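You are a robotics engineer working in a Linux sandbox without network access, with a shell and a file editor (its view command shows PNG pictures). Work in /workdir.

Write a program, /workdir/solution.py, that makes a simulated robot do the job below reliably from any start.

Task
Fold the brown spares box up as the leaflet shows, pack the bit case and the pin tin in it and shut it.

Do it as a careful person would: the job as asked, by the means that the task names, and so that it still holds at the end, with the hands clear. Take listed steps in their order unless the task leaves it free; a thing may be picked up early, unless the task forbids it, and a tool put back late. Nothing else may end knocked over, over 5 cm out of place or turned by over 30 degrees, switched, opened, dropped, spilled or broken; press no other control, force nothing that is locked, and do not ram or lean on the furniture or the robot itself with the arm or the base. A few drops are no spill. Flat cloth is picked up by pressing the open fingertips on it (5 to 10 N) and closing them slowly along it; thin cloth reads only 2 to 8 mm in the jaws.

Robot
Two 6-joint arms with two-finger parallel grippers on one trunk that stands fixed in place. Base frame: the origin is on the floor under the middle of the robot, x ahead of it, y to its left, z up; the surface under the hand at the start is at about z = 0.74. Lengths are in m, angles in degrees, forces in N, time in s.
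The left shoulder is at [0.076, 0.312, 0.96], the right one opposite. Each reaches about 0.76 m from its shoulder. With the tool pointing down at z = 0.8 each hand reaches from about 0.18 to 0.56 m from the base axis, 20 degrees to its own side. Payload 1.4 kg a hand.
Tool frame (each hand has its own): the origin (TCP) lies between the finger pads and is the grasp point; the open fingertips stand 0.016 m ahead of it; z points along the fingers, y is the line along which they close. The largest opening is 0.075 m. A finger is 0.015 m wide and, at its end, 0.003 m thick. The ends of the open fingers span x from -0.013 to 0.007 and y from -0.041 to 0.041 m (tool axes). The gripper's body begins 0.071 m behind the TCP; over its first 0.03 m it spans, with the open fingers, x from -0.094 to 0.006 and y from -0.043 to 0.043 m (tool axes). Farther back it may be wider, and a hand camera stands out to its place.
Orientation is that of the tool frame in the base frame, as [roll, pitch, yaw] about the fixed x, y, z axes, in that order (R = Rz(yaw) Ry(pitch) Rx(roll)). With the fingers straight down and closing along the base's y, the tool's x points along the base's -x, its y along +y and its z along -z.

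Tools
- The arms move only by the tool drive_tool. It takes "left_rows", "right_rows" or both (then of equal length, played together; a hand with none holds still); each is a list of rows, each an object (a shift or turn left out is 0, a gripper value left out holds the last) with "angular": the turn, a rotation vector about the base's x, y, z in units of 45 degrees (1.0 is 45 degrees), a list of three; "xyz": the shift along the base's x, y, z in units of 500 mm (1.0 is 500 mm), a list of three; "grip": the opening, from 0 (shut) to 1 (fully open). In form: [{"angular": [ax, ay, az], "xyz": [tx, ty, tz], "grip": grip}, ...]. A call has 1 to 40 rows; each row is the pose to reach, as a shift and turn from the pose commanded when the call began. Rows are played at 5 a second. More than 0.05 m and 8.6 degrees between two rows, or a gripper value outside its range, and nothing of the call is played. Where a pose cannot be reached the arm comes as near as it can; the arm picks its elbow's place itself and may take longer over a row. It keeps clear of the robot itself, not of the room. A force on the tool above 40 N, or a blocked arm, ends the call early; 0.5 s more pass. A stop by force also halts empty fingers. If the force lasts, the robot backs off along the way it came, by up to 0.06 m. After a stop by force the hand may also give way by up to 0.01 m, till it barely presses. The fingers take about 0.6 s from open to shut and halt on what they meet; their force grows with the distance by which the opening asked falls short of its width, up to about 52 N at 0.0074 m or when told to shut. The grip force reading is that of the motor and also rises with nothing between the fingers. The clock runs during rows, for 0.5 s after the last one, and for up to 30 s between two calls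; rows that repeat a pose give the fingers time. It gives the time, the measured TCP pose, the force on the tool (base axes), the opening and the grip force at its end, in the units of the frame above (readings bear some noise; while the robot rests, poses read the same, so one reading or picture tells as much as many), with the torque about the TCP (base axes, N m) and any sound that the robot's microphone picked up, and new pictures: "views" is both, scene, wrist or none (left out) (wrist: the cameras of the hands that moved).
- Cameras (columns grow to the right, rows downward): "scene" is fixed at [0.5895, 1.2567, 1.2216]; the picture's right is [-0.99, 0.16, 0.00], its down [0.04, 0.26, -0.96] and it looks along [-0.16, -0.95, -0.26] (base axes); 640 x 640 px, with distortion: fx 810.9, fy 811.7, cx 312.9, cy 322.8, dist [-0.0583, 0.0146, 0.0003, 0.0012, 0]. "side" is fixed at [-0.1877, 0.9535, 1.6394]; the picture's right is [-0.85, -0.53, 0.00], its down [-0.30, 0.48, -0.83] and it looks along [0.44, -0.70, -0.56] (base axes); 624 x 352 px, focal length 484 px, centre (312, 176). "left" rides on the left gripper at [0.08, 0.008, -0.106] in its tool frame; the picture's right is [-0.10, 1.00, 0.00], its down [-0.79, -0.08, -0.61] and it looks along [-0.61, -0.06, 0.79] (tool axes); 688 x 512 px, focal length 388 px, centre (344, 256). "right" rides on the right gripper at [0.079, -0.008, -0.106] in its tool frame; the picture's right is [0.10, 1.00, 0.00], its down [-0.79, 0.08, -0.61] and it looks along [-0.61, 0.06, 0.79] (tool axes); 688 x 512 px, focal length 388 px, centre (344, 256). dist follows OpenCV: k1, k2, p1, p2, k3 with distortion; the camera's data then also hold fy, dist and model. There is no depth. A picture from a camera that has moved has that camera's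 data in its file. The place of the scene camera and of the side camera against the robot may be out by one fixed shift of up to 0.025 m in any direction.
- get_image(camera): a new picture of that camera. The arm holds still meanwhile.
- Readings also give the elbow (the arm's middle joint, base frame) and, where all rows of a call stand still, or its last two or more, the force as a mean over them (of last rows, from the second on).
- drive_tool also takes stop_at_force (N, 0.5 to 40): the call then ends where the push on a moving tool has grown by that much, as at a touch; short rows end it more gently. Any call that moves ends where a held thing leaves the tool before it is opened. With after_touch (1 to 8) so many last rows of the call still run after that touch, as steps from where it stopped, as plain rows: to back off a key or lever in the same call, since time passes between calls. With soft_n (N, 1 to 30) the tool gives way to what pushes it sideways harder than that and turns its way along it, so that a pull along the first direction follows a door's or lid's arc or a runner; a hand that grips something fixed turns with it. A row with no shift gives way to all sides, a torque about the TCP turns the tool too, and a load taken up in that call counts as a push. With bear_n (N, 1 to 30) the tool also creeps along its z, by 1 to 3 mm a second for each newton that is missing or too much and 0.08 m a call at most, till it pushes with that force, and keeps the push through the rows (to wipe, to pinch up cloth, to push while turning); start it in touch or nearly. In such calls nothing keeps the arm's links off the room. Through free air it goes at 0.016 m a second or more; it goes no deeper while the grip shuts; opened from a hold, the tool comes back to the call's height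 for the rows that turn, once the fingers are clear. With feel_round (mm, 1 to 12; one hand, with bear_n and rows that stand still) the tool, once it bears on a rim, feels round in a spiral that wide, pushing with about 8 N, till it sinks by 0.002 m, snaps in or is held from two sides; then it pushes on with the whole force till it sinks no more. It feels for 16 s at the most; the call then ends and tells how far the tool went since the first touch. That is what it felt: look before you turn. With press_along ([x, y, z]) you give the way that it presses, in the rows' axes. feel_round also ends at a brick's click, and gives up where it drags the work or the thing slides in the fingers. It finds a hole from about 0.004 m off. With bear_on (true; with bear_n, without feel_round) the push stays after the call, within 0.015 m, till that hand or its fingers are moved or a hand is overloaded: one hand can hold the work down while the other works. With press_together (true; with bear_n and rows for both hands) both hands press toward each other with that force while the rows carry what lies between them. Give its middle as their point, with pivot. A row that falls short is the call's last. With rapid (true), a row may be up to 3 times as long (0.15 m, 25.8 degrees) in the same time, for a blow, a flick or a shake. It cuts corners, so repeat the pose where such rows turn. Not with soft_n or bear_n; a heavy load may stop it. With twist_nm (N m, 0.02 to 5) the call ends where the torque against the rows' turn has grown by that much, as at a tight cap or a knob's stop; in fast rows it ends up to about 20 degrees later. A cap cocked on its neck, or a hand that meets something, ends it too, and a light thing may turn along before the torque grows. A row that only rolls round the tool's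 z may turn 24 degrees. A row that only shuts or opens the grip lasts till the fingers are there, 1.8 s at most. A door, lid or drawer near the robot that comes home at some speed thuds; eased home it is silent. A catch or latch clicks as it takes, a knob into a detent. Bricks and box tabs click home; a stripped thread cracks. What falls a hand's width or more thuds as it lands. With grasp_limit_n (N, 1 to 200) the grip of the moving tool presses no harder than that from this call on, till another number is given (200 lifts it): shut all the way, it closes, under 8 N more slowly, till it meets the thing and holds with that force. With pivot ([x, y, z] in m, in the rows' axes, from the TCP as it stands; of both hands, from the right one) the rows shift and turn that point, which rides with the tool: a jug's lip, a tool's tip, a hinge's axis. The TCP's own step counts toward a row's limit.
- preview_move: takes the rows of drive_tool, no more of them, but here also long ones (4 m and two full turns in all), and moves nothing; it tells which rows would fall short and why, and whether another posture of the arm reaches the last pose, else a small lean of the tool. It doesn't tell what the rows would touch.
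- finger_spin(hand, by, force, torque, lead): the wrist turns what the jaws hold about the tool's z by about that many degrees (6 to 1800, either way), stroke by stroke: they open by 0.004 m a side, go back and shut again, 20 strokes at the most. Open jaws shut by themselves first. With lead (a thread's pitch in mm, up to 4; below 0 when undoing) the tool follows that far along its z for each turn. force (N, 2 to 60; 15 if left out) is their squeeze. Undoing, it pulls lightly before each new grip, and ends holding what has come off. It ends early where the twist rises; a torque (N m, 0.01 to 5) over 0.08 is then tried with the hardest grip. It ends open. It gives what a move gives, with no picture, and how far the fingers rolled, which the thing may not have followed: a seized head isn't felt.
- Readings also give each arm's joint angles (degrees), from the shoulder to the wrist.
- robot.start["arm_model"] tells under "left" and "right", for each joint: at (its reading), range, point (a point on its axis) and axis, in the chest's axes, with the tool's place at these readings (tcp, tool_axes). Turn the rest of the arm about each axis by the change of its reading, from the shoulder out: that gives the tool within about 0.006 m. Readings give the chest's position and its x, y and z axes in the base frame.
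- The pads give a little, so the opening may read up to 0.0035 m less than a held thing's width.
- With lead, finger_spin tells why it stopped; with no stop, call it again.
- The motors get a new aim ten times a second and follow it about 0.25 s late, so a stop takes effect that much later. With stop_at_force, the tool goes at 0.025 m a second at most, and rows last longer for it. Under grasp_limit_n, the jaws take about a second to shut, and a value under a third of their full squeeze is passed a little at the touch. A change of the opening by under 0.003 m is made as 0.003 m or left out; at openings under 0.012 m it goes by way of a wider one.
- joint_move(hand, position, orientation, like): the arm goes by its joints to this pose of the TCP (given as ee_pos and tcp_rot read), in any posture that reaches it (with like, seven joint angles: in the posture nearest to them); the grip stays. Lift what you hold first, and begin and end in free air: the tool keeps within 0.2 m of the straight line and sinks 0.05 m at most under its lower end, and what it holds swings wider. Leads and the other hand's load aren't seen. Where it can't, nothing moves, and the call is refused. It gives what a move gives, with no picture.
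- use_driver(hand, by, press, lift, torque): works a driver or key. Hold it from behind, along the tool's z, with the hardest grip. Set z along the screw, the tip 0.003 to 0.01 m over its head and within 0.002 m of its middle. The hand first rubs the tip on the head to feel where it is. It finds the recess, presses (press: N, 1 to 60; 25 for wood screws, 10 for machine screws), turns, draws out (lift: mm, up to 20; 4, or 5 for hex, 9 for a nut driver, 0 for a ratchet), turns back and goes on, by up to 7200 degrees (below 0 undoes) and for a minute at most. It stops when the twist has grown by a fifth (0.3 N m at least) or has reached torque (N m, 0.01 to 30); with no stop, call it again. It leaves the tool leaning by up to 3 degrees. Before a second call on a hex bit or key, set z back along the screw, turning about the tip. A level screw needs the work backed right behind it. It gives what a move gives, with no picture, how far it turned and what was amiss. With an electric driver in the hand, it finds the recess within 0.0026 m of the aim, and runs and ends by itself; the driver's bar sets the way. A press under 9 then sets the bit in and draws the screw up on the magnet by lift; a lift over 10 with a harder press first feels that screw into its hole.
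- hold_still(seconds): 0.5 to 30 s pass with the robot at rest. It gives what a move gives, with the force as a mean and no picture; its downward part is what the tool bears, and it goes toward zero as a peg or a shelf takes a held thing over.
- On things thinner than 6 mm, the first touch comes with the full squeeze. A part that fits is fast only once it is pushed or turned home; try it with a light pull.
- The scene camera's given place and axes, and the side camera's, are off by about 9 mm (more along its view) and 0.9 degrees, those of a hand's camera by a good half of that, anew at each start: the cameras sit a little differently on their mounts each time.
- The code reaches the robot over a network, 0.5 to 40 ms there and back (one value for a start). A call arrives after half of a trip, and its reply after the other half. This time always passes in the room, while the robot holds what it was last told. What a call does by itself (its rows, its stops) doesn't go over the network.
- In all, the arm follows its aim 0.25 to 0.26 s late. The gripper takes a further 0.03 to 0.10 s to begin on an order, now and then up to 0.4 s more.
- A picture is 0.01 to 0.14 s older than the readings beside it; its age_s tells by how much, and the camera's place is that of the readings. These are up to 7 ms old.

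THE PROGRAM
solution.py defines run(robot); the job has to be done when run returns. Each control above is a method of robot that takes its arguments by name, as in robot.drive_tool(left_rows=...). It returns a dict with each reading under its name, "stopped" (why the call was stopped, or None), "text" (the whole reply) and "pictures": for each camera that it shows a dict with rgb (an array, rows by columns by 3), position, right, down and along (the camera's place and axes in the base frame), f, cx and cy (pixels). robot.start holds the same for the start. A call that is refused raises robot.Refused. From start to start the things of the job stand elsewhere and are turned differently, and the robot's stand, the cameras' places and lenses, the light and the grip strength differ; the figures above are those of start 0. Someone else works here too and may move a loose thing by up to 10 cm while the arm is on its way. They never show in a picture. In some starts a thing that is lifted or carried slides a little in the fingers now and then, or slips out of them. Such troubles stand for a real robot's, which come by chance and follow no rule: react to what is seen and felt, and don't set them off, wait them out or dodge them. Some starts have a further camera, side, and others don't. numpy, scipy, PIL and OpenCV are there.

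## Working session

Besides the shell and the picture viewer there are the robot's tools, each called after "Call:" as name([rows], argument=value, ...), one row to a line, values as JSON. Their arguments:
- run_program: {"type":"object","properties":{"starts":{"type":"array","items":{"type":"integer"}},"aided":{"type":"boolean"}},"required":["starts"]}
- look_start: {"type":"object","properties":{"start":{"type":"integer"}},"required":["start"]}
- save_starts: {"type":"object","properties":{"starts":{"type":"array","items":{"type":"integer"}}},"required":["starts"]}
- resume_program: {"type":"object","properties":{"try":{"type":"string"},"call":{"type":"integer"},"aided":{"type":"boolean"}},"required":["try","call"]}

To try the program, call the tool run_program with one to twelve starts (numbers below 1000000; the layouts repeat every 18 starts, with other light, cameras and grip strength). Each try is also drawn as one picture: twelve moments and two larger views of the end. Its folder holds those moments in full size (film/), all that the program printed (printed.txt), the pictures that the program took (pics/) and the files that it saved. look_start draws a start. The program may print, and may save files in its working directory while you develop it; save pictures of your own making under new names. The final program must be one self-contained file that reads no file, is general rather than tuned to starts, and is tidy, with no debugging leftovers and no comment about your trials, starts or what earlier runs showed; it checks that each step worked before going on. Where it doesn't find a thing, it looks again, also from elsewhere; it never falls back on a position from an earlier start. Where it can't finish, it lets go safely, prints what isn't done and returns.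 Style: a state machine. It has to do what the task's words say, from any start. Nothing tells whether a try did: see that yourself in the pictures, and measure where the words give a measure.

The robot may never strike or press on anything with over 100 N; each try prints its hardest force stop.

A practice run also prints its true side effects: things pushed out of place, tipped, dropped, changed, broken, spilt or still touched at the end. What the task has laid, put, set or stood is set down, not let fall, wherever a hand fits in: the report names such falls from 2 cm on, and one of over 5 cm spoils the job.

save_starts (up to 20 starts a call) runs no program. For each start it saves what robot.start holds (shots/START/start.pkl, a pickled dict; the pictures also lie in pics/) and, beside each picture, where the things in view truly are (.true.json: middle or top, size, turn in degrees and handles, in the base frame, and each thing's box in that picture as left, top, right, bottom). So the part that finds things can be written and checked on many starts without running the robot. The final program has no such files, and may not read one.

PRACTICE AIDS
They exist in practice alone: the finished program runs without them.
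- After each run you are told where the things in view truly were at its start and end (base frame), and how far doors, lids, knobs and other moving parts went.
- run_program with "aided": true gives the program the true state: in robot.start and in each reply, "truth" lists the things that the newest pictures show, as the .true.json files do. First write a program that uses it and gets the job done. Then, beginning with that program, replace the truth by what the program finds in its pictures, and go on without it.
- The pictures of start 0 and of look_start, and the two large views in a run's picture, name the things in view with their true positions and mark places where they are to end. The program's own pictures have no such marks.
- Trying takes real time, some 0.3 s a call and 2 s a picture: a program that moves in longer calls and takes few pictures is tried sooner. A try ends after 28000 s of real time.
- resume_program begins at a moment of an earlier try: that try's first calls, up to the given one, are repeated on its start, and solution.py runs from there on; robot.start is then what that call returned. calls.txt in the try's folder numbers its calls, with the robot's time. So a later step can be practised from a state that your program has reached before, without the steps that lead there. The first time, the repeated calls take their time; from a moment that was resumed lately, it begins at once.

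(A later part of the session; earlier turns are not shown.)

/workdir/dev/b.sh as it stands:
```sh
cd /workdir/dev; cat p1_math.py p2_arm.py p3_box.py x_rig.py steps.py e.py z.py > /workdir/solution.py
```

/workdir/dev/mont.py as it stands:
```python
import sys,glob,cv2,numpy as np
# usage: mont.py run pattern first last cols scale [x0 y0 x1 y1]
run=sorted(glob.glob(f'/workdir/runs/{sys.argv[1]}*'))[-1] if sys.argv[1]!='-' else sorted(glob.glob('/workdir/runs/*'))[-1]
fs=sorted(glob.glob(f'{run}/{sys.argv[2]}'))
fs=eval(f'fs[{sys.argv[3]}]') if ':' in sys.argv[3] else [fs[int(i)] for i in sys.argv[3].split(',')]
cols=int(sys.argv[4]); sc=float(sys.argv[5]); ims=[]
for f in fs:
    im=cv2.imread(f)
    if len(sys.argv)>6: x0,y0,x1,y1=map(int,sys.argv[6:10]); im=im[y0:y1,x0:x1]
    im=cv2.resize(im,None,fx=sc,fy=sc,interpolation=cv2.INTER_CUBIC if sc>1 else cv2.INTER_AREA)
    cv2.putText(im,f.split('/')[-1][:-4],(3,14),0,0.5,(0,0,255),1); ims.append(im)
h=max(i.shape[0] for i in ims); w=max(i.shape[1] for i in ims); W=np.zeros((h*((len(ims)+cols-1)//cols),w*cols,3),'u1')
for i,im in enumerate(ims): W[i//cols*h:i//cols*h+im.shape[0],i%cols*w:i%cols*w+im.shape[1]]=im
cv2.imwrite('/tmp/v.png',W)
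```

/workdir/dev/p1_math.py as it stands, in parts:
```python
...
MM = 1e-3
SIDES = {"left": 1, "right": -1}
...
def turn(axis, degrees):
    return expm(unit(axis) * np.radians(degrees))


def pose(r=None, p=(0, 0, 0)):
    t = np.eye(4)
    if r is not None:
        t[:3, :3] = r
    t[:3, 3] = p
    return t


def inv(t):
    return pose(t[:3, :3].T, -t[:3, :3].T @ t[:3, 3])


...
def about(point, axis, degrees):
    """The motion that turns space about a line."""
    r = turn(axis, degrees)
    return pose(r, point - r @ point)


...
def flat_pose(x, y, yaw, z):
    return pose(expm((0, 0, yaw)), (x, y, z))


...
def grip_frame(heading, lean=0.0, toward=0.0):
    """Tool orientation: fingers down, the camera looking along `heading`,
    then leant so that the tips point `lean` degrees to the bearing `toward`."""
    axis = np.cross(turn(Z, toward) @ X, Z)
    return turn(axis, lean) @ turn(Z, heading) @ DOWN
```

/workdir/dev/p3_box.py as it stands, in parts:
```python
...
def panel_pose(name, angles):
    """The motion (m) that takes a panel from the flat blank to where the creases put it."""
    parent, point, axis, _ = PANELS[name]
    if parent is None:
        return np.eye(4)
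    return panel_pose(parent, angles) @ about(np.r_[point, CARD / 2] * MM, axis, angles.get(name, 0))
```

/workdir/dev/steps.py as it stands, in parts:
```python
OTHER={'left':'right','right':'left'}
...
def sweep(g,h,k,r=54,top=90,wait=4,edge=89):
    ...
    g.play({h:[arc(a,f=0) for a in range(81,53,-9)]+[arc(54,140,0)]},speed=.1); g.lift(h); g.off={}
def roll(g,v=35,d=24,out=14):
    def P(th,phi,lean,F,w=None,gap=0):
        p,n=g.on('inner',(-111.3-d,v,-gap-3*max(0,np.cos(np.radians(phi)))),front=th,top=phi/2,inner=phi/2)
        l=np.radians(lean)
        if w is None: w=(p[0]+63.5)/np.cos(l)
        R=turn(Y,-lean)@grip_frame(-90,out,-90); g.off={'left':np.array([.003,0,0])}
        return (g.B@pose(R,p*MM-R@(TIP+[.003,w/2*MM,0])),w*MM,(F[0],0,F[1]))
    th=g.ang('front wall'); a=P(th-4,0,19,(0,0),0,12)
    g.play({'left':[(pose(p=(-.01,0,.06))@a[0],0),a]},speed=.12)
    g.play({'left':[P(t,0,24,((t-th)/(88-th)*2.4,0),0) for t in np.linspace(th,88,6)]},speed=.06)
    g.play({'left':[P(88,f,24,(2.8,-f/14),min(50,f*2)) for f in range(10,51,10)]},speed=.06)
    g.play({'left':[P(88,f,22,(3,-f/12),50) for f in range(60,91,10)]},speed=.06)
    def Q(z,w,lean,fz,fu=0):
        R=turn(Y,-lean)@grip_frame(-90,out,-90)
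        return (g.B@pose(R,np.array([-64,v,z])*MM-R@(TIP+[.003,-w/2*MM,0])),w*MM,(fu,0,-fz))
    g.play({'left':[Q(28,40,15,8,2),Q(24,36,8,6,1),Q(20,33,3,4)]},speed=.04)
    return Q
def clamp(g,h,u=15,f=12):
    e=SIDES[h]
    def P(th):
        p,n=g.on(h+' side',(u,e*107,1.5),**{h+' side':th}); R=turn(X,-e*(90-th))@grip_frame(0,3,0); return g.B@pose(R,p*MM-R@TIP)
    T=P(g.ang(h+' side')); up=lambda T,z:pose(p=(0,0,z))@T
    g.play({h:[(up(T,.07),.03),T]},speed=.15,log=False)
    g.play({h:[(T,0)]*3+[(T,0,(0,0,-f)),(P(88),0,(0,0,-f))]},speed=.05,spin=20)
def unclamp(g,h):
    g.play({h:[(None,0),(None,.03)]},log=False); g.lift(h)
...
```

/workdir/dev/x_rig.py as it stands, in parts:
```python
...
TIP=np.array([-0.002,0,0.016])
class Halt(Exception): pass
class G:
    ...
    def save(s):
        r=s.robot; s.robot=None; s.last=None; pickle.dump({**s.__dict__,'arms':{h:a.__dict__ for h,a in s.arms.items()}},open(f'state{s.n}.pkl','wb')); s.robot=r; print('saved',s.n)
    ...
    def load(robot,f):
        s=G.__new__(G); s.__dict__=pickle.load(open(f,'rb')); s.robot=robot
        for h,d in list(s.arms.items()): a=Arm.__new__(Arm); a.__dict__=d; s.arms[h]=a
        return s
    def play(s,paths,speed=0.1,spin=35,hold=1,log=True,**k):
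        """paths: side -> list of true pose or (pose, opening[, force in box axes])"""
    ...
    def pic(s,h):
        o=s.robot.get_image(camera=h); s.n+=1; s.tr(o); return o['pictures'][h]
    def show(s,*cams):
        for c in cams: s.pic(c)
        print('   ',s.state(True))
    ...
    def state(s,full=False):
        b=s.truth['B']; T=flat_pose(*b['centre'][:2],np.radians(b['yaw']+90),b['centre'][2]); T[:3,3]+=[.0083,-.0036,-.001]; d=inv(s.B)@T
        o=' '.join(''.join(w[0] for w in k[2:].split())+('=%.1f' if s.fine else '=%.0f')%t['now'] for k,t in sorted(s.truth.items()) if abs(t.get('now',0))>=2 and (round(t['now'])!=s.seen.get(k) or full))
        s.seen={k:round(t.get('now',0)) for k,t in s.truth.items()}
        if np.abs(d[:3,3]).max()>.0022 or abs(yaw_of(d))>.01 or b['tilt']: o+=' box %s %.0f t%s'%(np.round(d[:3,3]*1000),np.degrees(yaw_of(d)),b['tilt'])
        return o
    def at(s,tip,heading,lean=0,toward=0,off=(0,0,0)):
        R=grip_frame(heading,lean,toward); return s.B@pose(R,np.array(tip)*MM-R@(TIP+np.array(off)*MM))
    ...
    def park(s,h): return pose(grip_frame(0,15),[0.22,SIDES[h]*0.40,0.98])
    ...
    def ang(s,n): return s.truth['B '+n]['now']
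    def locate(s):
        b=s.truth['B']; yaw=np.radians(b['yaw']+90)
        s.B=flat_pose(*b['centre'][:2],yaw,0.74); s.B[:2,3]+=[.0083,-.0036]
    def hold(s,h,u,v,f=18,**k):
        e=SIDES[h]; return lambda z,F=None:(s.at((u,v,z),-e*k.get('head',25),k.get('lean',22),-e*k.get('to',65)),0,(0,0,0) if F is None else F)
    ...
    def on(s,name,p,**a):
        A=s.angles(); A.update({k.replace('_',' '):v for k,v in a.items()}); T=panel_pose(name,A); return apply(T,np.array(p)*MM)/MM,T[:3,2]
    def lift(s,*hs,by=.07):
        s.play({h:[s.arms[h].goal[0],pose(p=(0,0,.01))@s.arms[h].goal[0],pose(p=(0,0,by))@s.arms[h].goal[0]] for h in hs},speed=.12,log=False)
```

```bash
cd /workdir; python3 - <<'E'
s=open('dev/steps.py').read()
s=s.replace("    return Q\n","")
s+='''
def latch(g,v=35,out=14):
    def Q(z,w,lean,fz,fu=0):
        R=turn(Y,-lean)@grip_frame(-90,out,-90)
        return (g.B@pose(R,np.array([-64,v,z])*MM-R@(TIP+[.003,-w/2*MM,0])),w*MM,(fu,0,-fz))
    g.play({'left':[Q(17,26,0,3),Q(15,22,0,2)]},speed=.01,hold=1,log=False)
    g.play({'left':[(Q(13,10,0,4)[0],0,(0,0,-2))]},speed=.01,hold=5,grasp_limit_n=200)
    unclamp(g,'right')
    H=g.hold('right',-52,-52,lean=30,to=85,head=15)
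    g.play({'right':[H(90),H(55)]},speed=.1,log=False); g.play({'right':[H(48),H(47,(0,0,-15))]},speed=.05)
    g.play({'left':[(None,.014)]},hold=4)
    g.play({'left':[(None,.03)],'right':[H(46,(1,1,-22))]},hold=3); g.off={}; g.lift('left','right',by=.06)
def up(T,z): return pose(p=(0,0,z))@T
def grab(g,h,v=50,lean=35):
    e=SIDES[h]; T=g.at((-58.3,e*v,24),-e*90,lean,-e*90)
    g.play({h:[(up(T,.06),.035),T]},speed=.12,log=False)
    g.play({h:[(None,0)]},hold=3,grasp_limit_n=200); g.held=inv(g.B)@T
def spring(a,L=186): return .0046*L/186*(min(a,15)+.35*max(0,a-15))
def back_up(g,h='left',r=105,top=115,wait=3,v=108):
    e=SIDES[h]; o=OTHER[h]; off=np.array([0,e*.0375,0]); g.off={h:off}
    def arc(a,v=v,f=1):
        l=min(a/4,15)+max(0,a-105); b=a-l; t=np.radians(a); F=f*spring(b)/r*1000 if a<=105 else f*spring(l)/(r-43)*1000; rho=-a/3.5
        c=g.on('lid',(61.5+r,e*v,1.5),back=b,lid=l)[0]; p=c+turn(Y,rho)@[10*np.sin(t*.7),0,-8]; p[2]=max(p[2],6)
        R=turn(Y,rho)@turn(X,-e*60)@grip_frame(0,10)
        return (g.B@pose(R,p*MM-R@(TIP+off)),.075,(-F*np.sin(t),-e*f*a/60,F*np.cos(t)))
    a=arc(0,v+35,0)[0]; T=g.B@g.held
    M=g.B@about(np.array([-63,0,0])*MM,Y,-9)@g.held
    g.play({h:[(up(a,.07),.075),up(a,.01)],o:[M]},speed=.15,spin=30)
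    g.play({h:[up(a,.005),up(arc(0,f=0)[0],.005)]},speed=.06); g.pic(h)
    g.play({o:[(T,0,(0,0,-12))],h:[arc(15)]},speed=.04,spin=15)
    g.play({h:[arc(a) for a in np.linspace(20,60,5)]},speed=.08)
    g.play({h:[arc(a) for a in np.linspace(70,top,6)]},speed=.08,hold=5*wait); g.pic(h)
    g.play({h:[arc(a,f=0) for a in range(top-10,55,-10)]+[arc(55,160,0)]},speed=.1); g.lift(h); g.off={}
def slide(g,h,goal):
    g.play({h:[(g.B@g.held,0,(0,0,-1)),(goal@g.held,0,(0,0,-1))]},speed=.06,spin=15,hold=2); g.B=goal
'''
open('dev/steps.py','w').write(s)
E
cat > dev/e.py <<'E'
def run(robot):
    g=G.load(robot,'/workdir/runs/045_start1/state145.pkl'); g.pic('left')
    latch(g); g.play({'left':[g.park('left')]},speed=.2,log=False); g.show('right'); g.locate()
    grab(g,'right'); slide(g,'right',flat_pose(.335,.06,0,.74)); g.show('scene'); g.save()
    back_up(g); g.show('scene','left'); g.save()
E
sh dev/b.sh
```

```text
(no output)
```

Call:
resume_program(try="045_start1", call=145, aided=true)

```text
start 1: the program ran to its end; ended at 406 s after 27 calls; force stops 0; side effects: spares inner is still touched; spares right front ear is still touched; picture: runs/049_start1/film.png
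truly, at the start (base frame, m): brown spares box middle [0.407, -0.049, 0.741], turned -94.0 degrees; bit case middle [0.448, -0.266, 0.749], turned -175.0 degrees; brown spares box inside top [0.409, -0.049, 0.743], turned -94.0 degrees; pin tin middle [0.47, 0.129, 0.749], turned 23.0 degrees; brown spares box right front ear middle [0.315, -0.157, 0.741], turned to -0.0 degrees (shut 90.0, open 0.0); brown spares box right side middle [0.4, -0.162, 0.741], turned to 0.0 degrees (shut 90.0, open 0.0); brown spares box right back ear middle [0.482, -0.167, 0.741], turned to 0.0 degrees (shut 90.0, open 0.0); brown spares box front wall middle [0.324, -0.044, 0.741], turned to -0.0 degrees (shut 90.0, open 0.0); brown spares box wall top middle [0.299, -0.042, 0.741], turned to -0.0 degrees (shut 90.0, open 0.0); brown spares box inner wall middle [0.275, -0.041, 0.741], turned to 0.0 degrees (shut 90.0, open 0.0); brown spares box back wall middle [0.49, -0.055, 0.741], turned to -0.0 degrees (shut 90.0, open 0.0); brown spares box right lid wing middle [0.564, -0.162, 0.741], turned to 0.0 degrees (shut 90.0, open 0.0); brown spares box left front ear middle [0.329, 0.069, 0.741], turned to -0.0 degrees (shut 90.0, open 0.0); brown spares box lid middle [0.568, -0.06, 0.741], turned to -0.0 degrees (shut 90.0, open 0.0); brown spares box left side middle [0.414, 0.064, 0.741], turned to 0.0 degrees (shut 90.0, open 0.0); box leaflet middle [0.533, -0.546, 0.873], turned -94.0 degrees
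truly, at the end (base frame, m): brown spares box middle [0.371, 0.066, 0.766], turned -90.0 degrees; bit case middle [0.448, -0.266, 0.749], turned -175.0 degrees; brown spares box inside top [0.372, 0.066, 0.768], turned -90.0 degrees; pin tin middle [0.333, 0.361, 0.749], turned -3.0 degrees; brown spares box right front ear middle [0.294, -0.014, 0.765], turned to 62.7 degrees (shut 90.0, open 0.0); brown spares box inner wall middle [0.271, 0.066, 0.785], turned to 16.1 degrees (shut 90.0, open 0.0); brown spares box wall top middle [0.273, 0.066, 0.761], turned to 48.4 degrees (shut 90.0, open 0.0); brown spares box front wall middle [0.294, 0.066, 0.749], turned to 45.6 degrees (shut 90.0, open 0.0); brown spares box right side middle [0.363, -0.036, 0.783], turned to 62.1 degrees (shut 90.0, open 0.0); brown spares box left front ear middle [0.304, 0.136, 0.766], turned to 82.4 degrees (shut 90.0, open 0.0); brown spares box left lid wing middle [0.524, 0.168, 0.827], turned to 0.0 degrees (shut 90.0, open 0.0); brown spares box left back ear middle [0.417, 0.138, 0.814], turned to 84.1 degrees (shut 90.0, open 0.0); brown spares box right back ear middle [0.415, -0.015, 0.818], turned to 81.8 degrees (shut 90.0, open 0.0); brown spares box left side middle [0.363, 0.162, 0.785], turned to 77.5 degrees (shut 90.0, open 0.0); brown spares box back wall middle [0.448, 0.065, 0.798], turned to -1.8 degrees (shut 90.0, open 0.0); brown spares box lid middle [0.521, 0.065, 0.826], turned to -0.6 degrees (shut 90.0, open 0.0)
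truly, parts that move: brown spares box right front ear turns from 90 (shut) to 0 (open) degrees: -0 at the start, -0 to 92.7 on the way, 62.7 at the end; brown spares box right side turns from 90 (shut) to 0 (open) degrees: 0 at the start, 0 to 88.1 on the way, 62.1 at the end; brown spares box right back ear turns from 90 (shut) to 0 (open) degrees: 0 at the start, 0 to 82.2 on the way, 81.8 at the end; brown spares box front wall turns from 90 (shut) to 0 (open) degrees: -0 at the start, -0 to 90.7 on the way, 45.6 at the end; brown spares box wall top turns from 90 (shut) to 0 (open) degrees: -0 at the start, -0 to 79.8 on the way, 48.4 at the end; brown spares box inner wall turns from 90 (shut) to 0 (open) degrees: 0 at the start, -18.1 to 111.6 on the way, 16.1 at the end; brown spares box back wall turns from 90 (shut) to 0 (open) degrees: -0 at the start, -1.8 to 1.4 on the way, -1.8 at the end; brown spares box right lid wing turns from 90 (shut) to 0 (open) degrees: 0 at the start, 0 to 1.2 on the way, 1.2 at the end
#148 l tips [-60.2  32.9  20. ] [-51.4  32.8  20.1] F [ 1 -1  6] w 8.8 gf 54 fw=90 iw=112 lfe=90 ls=88 rfe=90 wt=68 box [2. 1. 0.] -1 t0
#152 r tips [-53.  -54.1  47.4] F [ 2  0 16] w 0.0 gf 39 iw=111 wt=69 box [3. 1. 1.] -1 t1
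#153 l tips [-64.5  32.7  16.9] [-50.5  32.6  17.1] F [-1  1  2] w 14.0 gf 0 iw=106 wt=71
#154 l tips [-73.9  32.1  15.2] [-43.8  32.1  15.5] F [0 0 1] w 30.1 gf 0 
#154 r tips [-52.7 -54.7  46.1] F [-1 -4 23] w 0.0 gf 40 
    fw=51 iw=65 lbe=84 lfe=84 ls=78 rbe=82 rfe=86 rs=78 wt=41 box [-61. 215.  13.] 39 t7
#159 r tips [-49.  -41.4  35.7] [-57.4 -41.6  35.4] F [-2 -2  6] w 8.4 gf 52 fw=40 iw=-7 lfe=82 rfe=61 rs=67 wt=74 box [37.  5. 20.] 1 t17
#160 r tips [-170.1 -167.4   37.3] [-175.5 -163.6   37. ] F [1 1 4] w 6.6 gf 43 fw=41 iw=-18 rs=65 wt=78 box [ -70. -181.   19.] -35 t13
    fw=41 iw=-18 lbe=84 lfe=82 ls=78 rbe=82 rfe=61 rs=65 wt=78 box [47. 13. 19.] 1 t13
saved 161
#162 l tips [164.2 104.7  79.5] [163.4 142.1  14.6] F [-1  0  1] w 74.9 gf 0 fw=43 iw=-15 rfe=62 rs=64 wt=73 box [44.  2. 25.] -1 t21
#162 r tips [-54.2 -39.2  33.4] F [-1  1  2] w 5.9 gf 38  box [44.  2. 25.] -1 t21
#163 l tips [166.4  70.3  75. ] [166.5 107.7  10.1] F [1 1 0] w 74.9 gf 0 iw=-12 rs=63 wt=70 box [44.  1. 25.] -1 t22
#165 r tips [-55.2 -43.3  30.6] F [-4 -1 13] w 5.6 gf 37 fw=45 iw=11 rfe=63 wt=53 box [43.  2. 23.] 0 t22
#165 l tips [160.2  69.2  83.3] [164.6 106.4  18.4] F [ 3  1 -1] w 74.9 gf 0  box [43.  2. 23.] 0 t22
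#166 l tips [107.5  67.9 143.9] [125.5 103.5  80.5] F [1 0 0] w 74.9 gf 0 iw=13 rs=62 wt=51 box [43.  2. 24.] 0 t22
#167 l tips [  1.5  66.9 153.8] [ 35.4 102.   97. ] F [ 0 -1  0] w 74.9 gf 0 fw=46 iw=15 wt=49 box [44.  2. 24.] 0 t23
#169 l tips [120.1 123.4 137.3] [137.7 161.1  75. ] F [-2 -2  0] w 74.9 gf 0 iw=16 box [44.  2. 24.] 0 t23
    fw=46 iw=16 lbe=84 lfe=82 ls=78 rbe=82 rfe=63 rs=62 wt=48 box [44.  2. 25.] 0 t23
saved 172
```

```bash
cd /workdir; cat > dev/e.py <<'E'
def run(robot):
    g=G.load(robot,'/workdir/runs/045_start1/state145.pkl'); g.pic('left'); g.fine=True; v=35; out=14
    def Q(z,w,lean,fz,fu=0):
        R=turn(Y,-lean)@grip_frame(-90,out,-90)
        return (g.B@pose(R,np.array([-64,v,z])*MM-R@(TIP+[.003,-w/2*MM,0])),w*MM,(fu,0,-fz))
    g.play({'left':[Q(17,26,0,3),Q(15,22,0,2)]},speed=.01,hold=1,log=False)
    g.play({'left':[(Q(13,10,0,4)[0],0,(0,0,-2))]},speed=.01,hold=5,grasp_limit_n=200)
    unclamp(g,'right')
    H=g.hold('right',-52,-52,lean=30,to=85,head=15)
    g.play({'right':[H(90),H(55)]},speed=.1,log=False); g.play({'right':[H(48),H(47,(0,0,-18))]},speed=.05)
    for w in (8,8,5,8):
        o=g.play({'left':[(None,w*MM,(0,0,-10))]},hold=6); print(g.state(True))
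        if 'click' in o['text']: break
    g.play({'left':[(None,.014,(0,0,-2))]},hold=4)
    g.play({'left':[(None,.03)],'right':[H(46,(1,1,-25))]},hold=3); g.off={}; g.lift('left','right',by=.06); g.show('left')
E
sh dev/b.sh
```

```text
(no output)
```

Call:
resume_program(try="045_start1", call=145, aided=true)

```text
start 1: the program ran to its end; ended at 375 s after 12 calls; force stops 0; side effects: none; picture: runs/050_start1/film.png
truly, at the start (base frame, m): brown spares box middle [0.407, -0.049, 0.741], turned -94.0 degrees; bit case middle [0.448, -0.266, 0.749], turned -175.0 degrees; brown spares box inside top [0.409, -0.049, 0.743], turned -94.0 degrees; pin tin middle [0.47, 0.129, 0.749], turned 23.0 degrees; brown spares box right front ear middle [0.315, -0.157, 0.741], turned to -0.0 degrees (shut 90.0, open 0.0); brown spares box right side middle [0.4, -0.162, 0.741], turned to 0.0 degrees (shut 90.0, open 0.0); brown spares box right back ear middle [0.482, -0.167, 0.741], turned to 0.0 degrees (shut 90.0, open 0.0); brown spares box front wall middle [0.324, -0.044, 0.741], turned to -0.0 degrees (shut 90.0, open 0.0); brown spares box wall top middle [0.299, -0.042, 0.741], turned to -0.0 degrees (shut 90.0, open 0.0); brown spares box inner wall middle [0.275, -0.041, 0.741], turned to 0.0 degrees (shut 90.0, open 0.0); brown spares box back wall middle [0.49, -0.055, 0.741], turned to -0.0 degrees (shut 90.0, open 0.0); brown spares box right lid wing middle [0.564, -0.162, 0.741], turned to 0.0 degrees (shut 90.0, open 0.0); brown spares box left front ear middle [0.329, 0.069, 0.741], turned to -0.0 degrees (shut 90.0, open 0.0); brown spares box lid middle [0.568, -0.06, 0.741], turned to -0.0 degrees (shut 90.0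, open 0.0); brown spares box left side middle [0.414, 0.064, 0.741], turned to 0.0 degrees (shut 90.0, open 0.0); box leaflet middle [0.533, -0.546, 0.873], turned -94.0 degrees
truly, at the end (base frame, m): brown spares box middle [0.376, 0.049, 0.742], turned -93.0 degrees; bit case middle [0.448, -0.266, 0.749], turned -175.0 degrees; brown spares box inside top [0.377, 0.049, 0.743], turned -93.0 degrees; pin tin middle [0.29, 0.331, 0.749], turned 0.0 degrees; brown spares box wall top middle [0.317, 0.053, 0.785], turned to 81.9 degrees (shut 90.0, open 0.0); brown spares box left front ear middle [0.321, 0.117, 0.764], turned to 89.5 degrees (shut 90.0, open 0.0); brown spares box inner wall middle [0.321, 0.052, 0.764], turned to 97.0 degrees (shut 90.0, open 0.0); brown spares box front wall middle [0.314, 0.053, 0.763], turned to 89.4 degrees (shut 90.0, open 0.0); brown spares box right front ear middle [0.314, -0.012, 0.764], turned to 89.5 degrees (shut 90.0, open 0.0); brown spares box left side middle [0.38, 0.141, 0.763], turned to 88.7 degrees (shut 90.0, open 0.0); brown spares box right side middle [0.371, -0.042, 0.763], turned to 88.7 degrees (shut 90.0, open 0.0); brown spares box left back ear middle [0.439, 0.114, 0.764], turned to 84.6 degrees (shut 90.0, open 0.0); brown spares box right back ear middle [0.433, -0.022, 0.764], turned to 82.2 degrees (shut 90.0, open 0.0); brown spares box back wall middle [0.459, 0.045, 0.742], turned to -0.1 degrees (shut 90.0, open 0.0); brown spares box lid middle [0.537, 0.041, 0.742], turned to -0.0 degrees (shut 90.0, open 0.0); brown spares box left lid wing middle [0.545, 0.143, 0.742], turned to 0.0 degrees (shut 90.0, open 0.0)
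truly, parts that move: brown spares box right front ear turns from 90 (shut) to 0 (open) degrees: -0 at the start, -0 to 92.7 on the way, 89.5 at the end; brown spares box right side turns from 90 (shut) to 0 (open) degrees: 0 at the start, 0 to 88.7 on the way, 88.7 at the end; brown spares box right back ear turns from 90 (shut) to 0 (open) degrees: 0 at the start, 0 to 82.2 on the way, 82.2 at the end; brown spares box front wall turns from 90 (shut) to 0 (open) degrees: -0 at the start, -0 to 90.7 on the way, 89.4 at the end; brown spares box wall top turns from 90 (shut) to 0 (open) degrees: -0 at the start, -0 to 81.9 on the way, 81.9 at the end; brown spares box inner wall turns from 90 (shut) to 0 (open) degrees: 0 at the start, 0 to 111.6 on the way, 97 at the end; brown spares box back wall turns from 90 (shut) to 0 (open) degrees: -0 at the start, -0.7 to 0.1 on the way, -0.1 at the end; brown spares box right lid wing turns from 90 (shut) to 0 (open) degrees: 0 at the start, 0 to 0.8 on the way, 0.8 at the end
#148 l tips [-60.2  32.9  20. ] [-51.4  32.8  20.1] F [ 1 -1  6] w 8.8 gf 54 fw=90.0 iw=111.6 lfe=89.6 ls=88.2 rfe=89.6 wt=68.4 box [2. 1. 0.] -1 t0
#152 r tips [-53.5 -54.6  46.9] F [ 1 -1 19] w 0.0 gf 39 iw=110.6 wt=69.5 box [3. 1. 1.] -1 t1
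  >> None ['heard: click, click']
#153 l tips [-61.6  33.   18.1] [-52.1  32.9  18.2] F [-1  1 13] w 9.5 gf 9 iw=99.8 ls=88.6 rs=88.6 wt=80.7 box [3. 1. 1.] -1 t1
fw=89.6 iw=99.8 lbe=84.6 lfe=89.6 ls=88.6 rbe=82.2 rfe=89.6 rs=88.6 wt=80.7 box [3. 1. 1.] -1 t1
#154 l tips [-66.3  34.6  11. ] [-52.   34.6  11.1] F [ 1 -1  1] w 14.3 gf 0 fw=89.4 iw=97.0 wt=81.9
#155 l tips [-74.1  33.   12.6] [-44.7  33.1  12.6] F [ 0 -1 -1] w 29.4 gf 0 
#155 r tips [-55.2 -57.   42.7] F [-1 -2 26] w 0.0 gf 39 
    fw=89.4 iw=97.0 lbe=84.6 lfe=89.5 ls=88.7 rbe=82.2 rfe=89.5 rs=88.7 wt=81.9
```

```bash
cd /workdir; python3 - <<'E'
s=open('dev/steps.py').read()
s=s.replace("""H(47,(0,0,-15))]},speed=.05)
    g.play({'left':[(None,.014)]},hold=4)
    g.play({'left':[(None,.03)],'right':[H(46,(1,1,-22))]},hold=3); g.off={}; g.lift('left','right',by=.06)
""","""H(47,(0,0,-18))]},speed=.05)
    for w in (8,3,8,3,7):
        o=g.play({'left':[(None,w*MM,(0,0,-8))]},hold=6)
        if 'click' in o['text']: break
    else: raise Halt()
    g.play({'left':[(None,w*MM),(None,.03)]},log=False); g.off={}; g.lift('left','right',by=.06)
""")
open('dev/steps.py','w').write(s)
E
cat > dev/e.py <<'E'
def run(robot):
    g=G.load(robot,'/workdir/runs/045_start1/state145.pkl'); g.pic('left')
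    latch(g); g.play({'left':[g.park('left')]},speed=.2,log=False); g.pic('scene'); g.locate()
    grab(g,'right'); slide(g,'right',flat_pose(.335,.06,0,.74)); g.show('scene'); g.save()
    back_up(g); g.show('left','scene'); g.save()
E
sh dev/b.sh
```

```text
(no output)
```

Call:
resume_program(try="045_start1", call=145, aided=true)

```text
start 1: the program ran to its end; ended at 362 s after 7 calls; force stops 0; side effects: spares front is still touched; spares inner is still touched; picture: runs/051_start1/film.png
truly, at the start (base frame, m): brown spares box middle [0.407, -0.049, 0.741], turned -94.0 degrees; bit case middle [0.448, -0.266, 0.749], turned -175.0 degrees; brown spares box inside top [0.409, -0.049, 0.743], turned -94.0 degrees; pin tin middle [0.47, 0.129, 0.749], turned 23.0 degrees; brown spares box right front ear middle [0.315, -0.157, 0.741], turned to -0.0 degrees (shut 90.0, open 0.0); brown spares box right side middle [0.4, -0.162, 0.741], turned to 0.0 degrees (shut 90.0, open 0.0); brown spares box right back ear middle [0.482, -0.167, 0.741], turned to 0.0 degrees (shut 90.0, open 0.0); brown spares box front wall middle [0.324, -0.044, 0.741], turned to -0.0 degrees (shut 90.0, open 0.0); brown spares box wall top middle [0.299, -0.042, 0.741], turned to -0.0 degrees (shut 90.0, open 0.0); brown spares box inner wall middle [0.275, -0.041, 0.741], turned to 0.0 degrees (shut 90.0, open 0.0); brown spares box back wall middle [0.49, -0.055, 0.741], turned to -0.0 degrees (shut 90.0, open 0.0); brown spares box right lid wing middle [0.564, -0.162, 0.741], turned to 0.0 degrees (shut 90.0, open 0.0); brown spares box left front ear middle [0.329, 0.069, 0.741], turned to -0.0 degrees (shut 90.0, open 0.0); brown spares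 box lid middle [0.568, -0.06, 0.741], turned to -0.0 degrees (shut 90.0, open 0.0); brown spares box left side middle [0.414, 0.064, 0.741], turned to 0.0 degrees (shut 90.0, open 0.0); box leaflet middle [0.533, -0.546, 0.873], turned -94.0 degrees
truly, at the end (base frame, m): brown spares box middle [0.379, 0.048, 0.743], turned -93.0 degrees; bit case middle [0.448, -0.266, 0.749], turned -175.0 degrees; brown spares box inside top [0.381, 0.048, 0.744], turned -93.0 degrees; pin tin middle [0.29, 0.331, 0.749], turned 0.0 degrees; brown spares box left front ear middle [0.324, 0.116, 0.764], turned to 89.6 degrees (shut 90.0, open 0.0); brown spares box wall top middle [0.32, 0.051, 0.786], turned to 69.8 degrees (shut 90.0, open 0.0); brown spares box inner wall middle [0.324, 0.051, 0.766], turned to 110.3 degrees (shut 90.0, open 0.0); brown spares box front wall middle [0.317, 0.051, 0.763], turned to 90.0 degrees (shut 90.0, open 0.0); brown spares box left side middle [0.384, 0.14, 0.764], turned to 88.1 degrees (shut 90.0, open 0.0); brown spares box right front ear middle [0.317, -0.014, 0.764], turned to 89.6 degrees (shut 90.0, open 0.0); brown spares box right side middle [0.374, -0.044, 0.765], turned to 88.4 degrees (shut 90.0, open 0.0); brown spares box left back ear middle [0.443, 0.113, 0.766], turned to 84.6 degrees (shut 90.0, open 0.0); brown spares box right back ear middle [0.437, -0.023, 0.766], turned to 82.2 degrees (shut 90.0, open 0.0); brown spares box back wall middle [0.463, 0.044, 0.744], turned to -1.0 degrees (shut 90.0, open 0.0); brown spares box lid middle [0.54, 0.04, 0.744], turned to -0.3 degrees (shut 90.0, open 0.0); brown spares box left lid wing middle [0.548, 0.142, 0.743], turned to 0.0 degrees (shut 90.0, open 0.0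)
truly, parts that move: brown spares box right front ear turns from 90 (shut) to 0 (open) degrees: -0 at the start, -0 to 92.7 on the way, 89.6 at the end; brown spares box right side turns from 90 (shut) to 0 (open) degrees: 0 at the start, 0 to 88.5 on the way, 88.4 at the end; brown spares box right back ear turns from 90 (shut) to 0 (open) degrees: 0 at the start, 0 to 82.2 on the way, 82.2 at the end; brown spares box front wall turns from 90 (shut) to 0 (open) degrees: -0 at the start, -0 to 90.7 on the way, 90 at the end; brown spares box wall top turns from 90 (shut) to 0 (open) degrees: -0 at the start, -0 to 78.7 on the way, 69.8 at the end; brown spares box inner wall turns from 90 (shut) to 0 (open) degrees: 0 at the start, 0 to 110.7 on the way, 110.3 at the end; brown spares box back wall turns from 90 (shut) to 0 (open) degrees: -0 at the start, -1 to 0.1 on the way, -1 at the end; brown spares box right lid wing turns from 90 (shut) to 0 (open) degrees: 0 at the start, 0 to 0.8 on the way, 0.8 at the end
  >> stopped in row 6 (left hand): the held thing left the tool; the commanded pose is now the measured one []
#148 l tips [-59.9  32.5  20.4] [-51.1  32.4  20.5] F [0 0 9] w 8.8 gf 54 fw=90 iw=111 lfe=90 ls=88 rfe=90 wt=69 box [3. 1. 1.] -1 t0
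  >> None ['right hand out of reach, approached as far as the arm can: row 5 (row 5: the arm would meet the other arm; short by 0.004 m and 2.0 degrees)']
    fw=90 iw=110 lbe=85 lfe=90 ls=88 rbe=82 rfe=90 rs=88 wt=70 box [5. 1. 2.] -0 t1
HALT
```

```bash
cd /workdir; sed -i 's/def roll(g,v=35,d=24,out=14)/def roll(g,v=36,d=24,out=22)/; s/def latch(g,v=35,out=14)/def latch(g,v=36,out=22)/' dev/steps.py
cat > dev/e.py <<'E'
def run(robot):
    g=G.load(robot,'/workdir/runs/026_start1/state121.pkl'); g.pic('right'); g.locate()
    sweep(g,'left',-1); g.lift('right'); g.pic('left'); g.locate()
    if g.ang('front wall')<35: return
    clamp(g,'right'); g.locate(); roll(g)
    latch(g); g.play({'left':[g.park('left')]},speed=.2,log=False); g.pic('scene'); g.locate()
    grab(g,'right'); slide(g,'right',flat_pose(.335,.06,0,.74)); g.show('scene'); g.save()
    back_up(g); g.show('left','scene'); g.save()
E
sh dev/b.sh
```

```text
(no output)
```

Call:
resume_program(try="026_start1", call=121, aided=true)

```text
start 1: the program ran to its end; ended at 402 s after 50 calls; force stops 0; side effects: spares front is still touched; spares inner is still touched; picture: runs/052_start1/film.png
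truly, at the start (base frame, m): brown spares box middle [0.407, -0.049, 0.741], turned -94.0 degrees; bit case middle [0.448, -0.266, 0.749], turned -175.0 degrees; brown spares box inside top [0.409, -0.049, 0.743], turned -94.0 degrees; pin tin middle [0.47, 0.129, 0.749], turned 23.0 degrees; brown spares box right front ear middle [0.315, -0.157, 0.741], turned to -0.0 degrees (shut 90.0, open 0.0); brown spares box right side middle [0.4, -0.162, 0.741], turned to 0.0 degrees (shut 90.0, open 0.0); brown spares box right back ear middle [0.482, -0.167, 0.741], turned to 0.0 degrees (shut 90.0, open 0.0); brown spares box front wall middle [0.324, -0.044, 0.741], turned to -0.0 degrees (shut 90.0, open 0.0); brown spares box wall top middle [0.299, -0.042, 0.741], turned to -0.0 degrees (shut 90.0, open 0.0); brown spares box inner wall middle [0.275, -0.041, 0.741], turned to 0.0 degrees (shut 90.0, open 0.0); brown spares box back wall middle [0.49, -0.055, 0.741], turned to -0.0 degrees (shut 90.0, open 0.0); brown spares box right lid wing middle [0.564, -0.162, 0.741], turned to 0.0 degrees (shut 90.0, open 0.0); brown spares box left front ear middle [0.329, 0.069, 0.741], turned to -0.0 degrees (shut 90.0, open 0.0); brown spares box lid middle [0.568, -0.06, 0.741], turned to -0.0 degrees (shut 90.0, open 0.0); brown spares box left side middle [0.414, 0.064, 0.741], turned to 0.0 degrees (shut 90.0, open 0.0); box leaflet middle [0.533, -0.546, 0.873], turned -94.0 degrees
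truly, at the end (base frame, m): brown spares box middle [0.325, 0.064, 0.741], turned -89.0 degrees; bit case middle [0.448, -0.266, 0.749], turned -175.0 degrees; brown spares box inside top [0.326, 0.064, 0.743], turned -89.0 degrees; pin tin middle [0.29, 0.331, 0.749], turned 0.0 degrees; brown spares box right front ear middle [0.268, -0.003, 0.764], turned to 89.6 degrees (shut 90.0, open 0.0); brown spares box wall top middle [0.266, 0.062, 0.785], turned to 80.4 degrees (shut 90.0, open 0.0); brown spares box inner wall middle [0.269, 0.062, 0.764], turned to 100.1 degrees (shut 90.0, open 0.0); brown spares box front wall middle [0.263, 0.062, 0.763], turned to 89.6 degrees (shut 90.0, open 0.0); brown spares box right side middle [0.327, -0.028, 0.763], turned to 88.7 degrees (shut 90.0, open 0.0); brown spares box right back ear middle [0.387, -0.003, 0.763], turned to 84.8 degrees (shut 90.0, open 0.0); brown spares box left lid wing middle [0.457, 0.169, 0.813], turned to 1.5 degrees (shut 90.0, open 0.0); brown spares box back wall middle [0.402, 0.065, 0.757], turned to 44.0 degrees (shut 90.0, open 0.0); brown spares box left side middle [0.323, 0.156, 0.763], turned to 88.7 degrees (shut 90.0, open 0.0); brown spares box lid flap middle [0.51, 0.068, 0.863], turned to 0.0 degrees (shut 90.0, open 0.0); brown spares box left back ear middle [0.384, 0.133, 0.763], turned to 84.8 degrees (shut 90.0, open 0.0); brown spares box lid middle [0.457, 0.067, 0.811], turned to 0.7 degrees (shut 90.0, open 0.0)
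truly, parts that move: brown spares box right front ear turns from 90 (shut) to 0 (open) degrees: -0 at the start, -0 to 112.5 on the way, 89.6 at the end; brown spares box right side turns from 90 (shut) to 0 (open) degrees: 0 at the start, 0 to 89.1 on the way, 88.7 at the end; brown spares box right back ear turns from 90 (shut) to 0 (open) degrees: 0 at the start, 0 to 90.1 on the way, 84.8 at the end; brown spares box front wall turns from 90 (shut) to 0 (open) degrees: -0 at the start, -0 to 91.6 on the way, 89.6 at the end; brown spares box wall top turns from 90 (shut) to 0 (open) degrees: -0 at the start, -0.2 to 80.7 on the way, 80.4 at the end; brown spares box inner wall turns from 90 (shut) to 0 (open) degrees: 0 at the start, 0 to 111 on the way, 100.1 at the end; brown spares box back wall turns from 90 (shut) to 0 (open) degrees: -0 at the start, -0.7 to 44 on the way, 44 at the end; brown spares box right lid wing turns from 90 (shut) to 0 (open) degrees: 0 at the start, 0 to 0.6 on the way, 0.6 at the end
 0 fw=85 lfe=89 ls=83 box [ 5. -1.  3.] -2 t2
#135 l tips [-86.  102.7 105.9] [-103.5  140.2   43.5] F [-1  0  0] w 74.9 gf 0 fw=46 lfe=84 ls=78 box [ 5. -1.  0.] -2 t0
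#140 r tips [ 14.4 -93.3  16.5] F [ 0 -1 11] w 2.1 gf 54 rs=88 box [-1. -1.  0.] 1 t0
#141 l tips [-128.8   34.9   39.3] F [ 0  1 -1] w 0.0 gf 41 
#142 l tips [-65.1  32.4  77.7] F [-1  0 -1] w 0.0 gf 42 fw=86 iw=2 lfe=89 ls=77 rs=89 wt=3 box [0. 0. 3.] 0 t1
#143 l tips [-89.8  36.6  50.3] [-44.1  36.5  70.8] F [-4  1  5] w 50.0 gf 0 fw=91 iw=12 lfe=94 rfe=102 rs=88 wt=21 box [3. 1. 0.] -2 t0
#144 l tips [-76.8  36.4  35. ] [-30.8  36.6  54.6] F [-3  0  6] w 50.0 gf 0 fw=92 iw=20 lfe=100 ls=82 rfe=112 wt=55 box [3. 1. 0.] -2 t0
#145 l tips [-58.9  33.9  24.2] [-26.1  33.9  26.6] F [-1 -1  5] w 32.9 gf 1 fw=91 iw=67 lfe=94 ls=86 rfe=94 wt=65 box [3. 1. 0.] -2 t0
#147 l tips [-59.9  32.6  20.2] [-51.1  32.5  20.3] F [2 1 7] w 8.8 gf 54 fw=90 iw=111 lfe=90 ls=88 rfe=90 wt=69 box [3. 1. 0.] -1 t0
#151 r tips [-52.8 -54.4  46.9] F [ 0  0 21] w 0.0 gf 40 iw=110 wt=70 box [3. 1. 1.] -1 t1
  >> None ['heard: click, click']
#152 l tips [-61.   33.   18.7] [-51.5  32.9  18.9] F [ 1  2 10] w 9.5 gf 9 iw=100 ls=89 rs=89 wt=80 box [3. 1. 1.] -1 t1
#158 r tips [-55.7 -48.7  24.1] [-64.5 -48.8  24.1] F [-1  0  2] w 8.8 gf 54 
#159 r tips [-99.4 -37.9  24.8] [-108.1  -38.3   24.8] F [2 0 1] w 8.8 gf 54  box [-46.  12.   1.] 2 t0
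    fw=90 iw=100 lbe=85 lfe=90 ls=89 rbe=82 rfe=90 rs=89 wt=80 box [ 4. -2.  1.] -1 t0
saved 160
#161 l tips [166.5 104.9  81.9] [167.  142.5  17.1] F [0 0 0] w 74.9 gf 0  box [ 0. -2. 10.] 0 t9
#161 r tips [-58.  -48.8  25.6] [-66.7 -48.8  24.2] F [1 0 2] w 8.8 gf 54  box [ 0. -2. 10.] 0 t9
#162 l tips [165.4  70.6  74.6] [165.4 107.8   9.6] F [-1  0  0] w 74.9 gf 0  box [ 0. -2. 10.] 0 t9
#164 r tips [-55.2 -52.4  22.3] [-64.  -52.3  22.4] F [ 0  0 11] w 8.8 gf 54 bw=8 llw=4 l=4 box [ 0. -2.  1.] 0 t1
#164 l tips [159.9  70.4  78.4] [164.7 107.9  13.8] F [-1  0 -1] w 74.9 gf 0  box [ 0. -2.  1.] 0 t1
#165 l tips [110.6  70.5 135.6] [128.3 108.7  73.6] F [ 2  1 -2] w 74.9 gf 0 fw=91 llw=8 l=8 rbe=85 wt=81 box [ 0. -2.  2.] 0 t1
#166 l tips [ 15.2  71.7 152.8] [ 51.4 109.9  99.5] F [ 1  2 -2] w 74.9 gf 0 lbe=90 llw=9 l=12 rbe=90 box [-2.  0.  2.] 1 t1
#168 l tips [120.3 123.7 137.1] [138.3 161.3  74.8] F [-1 -1  0] w 74.9 gf 0 bw=44 fw=90 lbe=85 rbe=85 wt=80 box [-2.  0.  0.] 1 t0
    bw=44 fw=90 iw=100 lbe=85 lfe=90 ls=89 rbe=85 rfe=90 rs=89 wt=80 box [-2.  0.  0.] 1 t0
saved 171
```

```bash
cd /workdir; python3 dev/mont.py - 'pics/*.png' -4: 2 0.8
```

```text
(no output)
```

View /tmp/v.png

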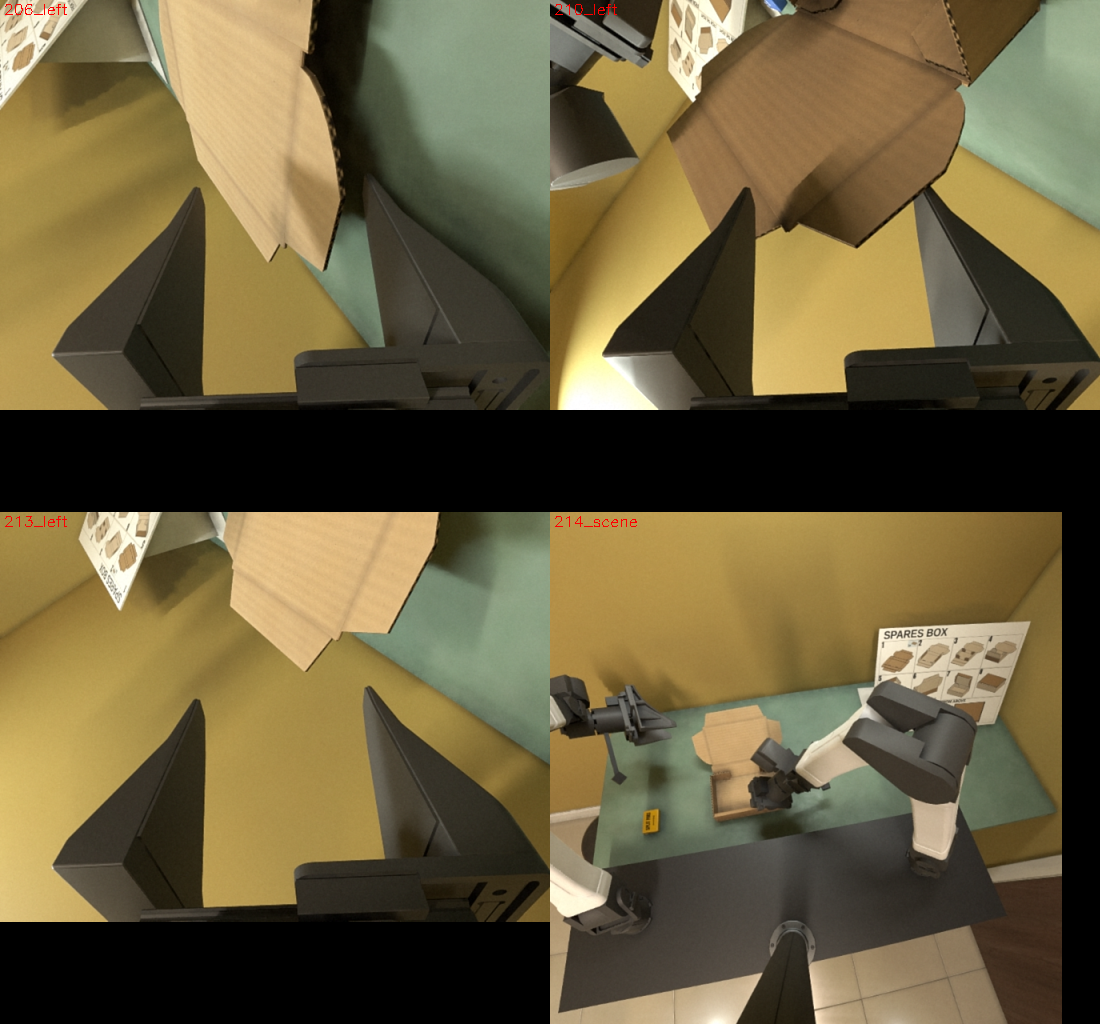

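```bash
cd /workdir; cat >> dev/steps.py <<'E'
def tilted(B,t): return B@about(np.array([-63,0,0])*MM,Y,-t)
def wing_grip(h,obl=45,s=70,r=20):
    e=SIDES[h]; o=np.radians(obl); z=np.array([-np.cos(o),-e*np.sin(o),0]); x=np.array([-np.sin(o),e*np.cos(o),0]); R=np.c_[x,np.cross(z,x),z]
    return pose(R,np.array([104.5+s,e*(87+r),1.5])*MM-R@TIP)
def flap_grip(h,obl=25,v=40,r=14):
    e=SIDES[h]; o=np.radians(obl); z=np.array([-np.cos(o),-e*np.sin(o),0]); x=np.array([-np.sin(o),e*np.cos(o),0]); R=np.c_[x,np.cross(z,x),z]
    return pose(R,np.array([218+r,e*v,1.5])*MM-R@TIP)
def back(T,d): return T@pose(p=(0,0,-d))
def twist_wing(g,h,b,l,tilt=22,top=138,wait=4):
    o=OTHER[h]; name=h+' wing'; G_=wing_grip(h); B=tilted(g.B,tilt); more=(88-tilt-b-l)/2
    P=lambda th,m:B@panel_pose(name,{'back':b+m,'lid':l+m,name:th})@G_
    T=P(0,0); T[:3,:3]=P(0,3)[:3,:3]
    g.play({o:[(B@g.held,0,(0,0,-6))],h:[(back(T,.07),.045)]},speed=.15,spin=40); g.pic(h)
    g.play({h:[T]},speed=.08); g.play({h:[(None,0)]},hold=3); g.pic(h)
    g.play({h:[P(th,more*min(1,th/60)) for th in np.linspace(10,top,12)]},speed=.1,spin=40,hold=5*wait); g.pic(h)
    g.play({h:[P(th,more*min(1,(th-84)/40)) for th in np.linspace(top,84,6)]},speed=.1,spin=40)
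    g.play({h:[(None,.025),back(P(84,0),.06)]},speed=.1); g.pic(h)
def twist_flap(g,h,b,l,tilt=28,top=130,wait=4):
    o=OTHER[h]; G_=flap_grip(h)
    P=lambda th,t,m=0:tilted(g.B,t)@panel_pose('flap',{'back':b+m,'lid':l+m,'flap':th})@G_
    H=lambda t:(tilted(g.B,t)@g.held,0,(0,0,-6))
    T=P(0,tilt); T[:3,:3]=P(8,tilt)[:3,:3]
    g.play({o:[H(tilt)],h:[(back(T,.05),.045)]},speed=.15,spin=40); g.pic(h)
    g.play({h:[T]},speed=.08); g.play({h:[(None,0)]},hold=3); g.pic(h)
    ths=np.linspace(10,top,12); tl=lambda th:tilt*np.clip((top-th)/60,0,1)
    g.play({h:[P(th,tl(th)) for th in ths],o:[H(tl(th)) for th in ths]},speed=.1,spin=40,hold=5*wait); g.pic(h)
    g.play({h:[P(th,0) for th in np.linspace(top,80,6)]},speed=.1,spin=40)
    g.play({h:[(None,.025),back(P(80,0),.05)]},speed=.1); g.pic(h)
def release(g,h):
    g.play({h:[(g.B@g.held,0),(None,.035)]},log=False); g.lift(h)
E
cat > dev/e.py <<'E'
def run(robot):
    g=G.load(robot,'/workdir/runs/052_start1/state171.pkl'); g.pic('scene'); b,l=g.ang('back wall'),g.ang('lid')
    twist_wing(g,'left',b,l,tilt=25)
    g.play({'right':[(g.B@g.held,0,(0,0,-2))]}); g.lift('left',by=.03); g.play({'left':[g.park('left')]},speed=.2,log=False)
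    slide(g,'right',flat_pose(.35,.075,np.radians(12),.74)); release(g,'right'); g.play({'right':[g.park('right')]},speed=.2,log=False); g.show('scene'); g.locate()
    grab(g,'left'); b,l=g.ang('back wall'),g.ang('lid'); g.save()
    twist_wing(g,'right',b,l,tilt=22); g.show('scene'); g.lift('right',by=.05)
    twist_flap(g,'right',b,l); g.show('scene'); g.save()
E
sh dev/b.sh
```

```text
(no output)
```

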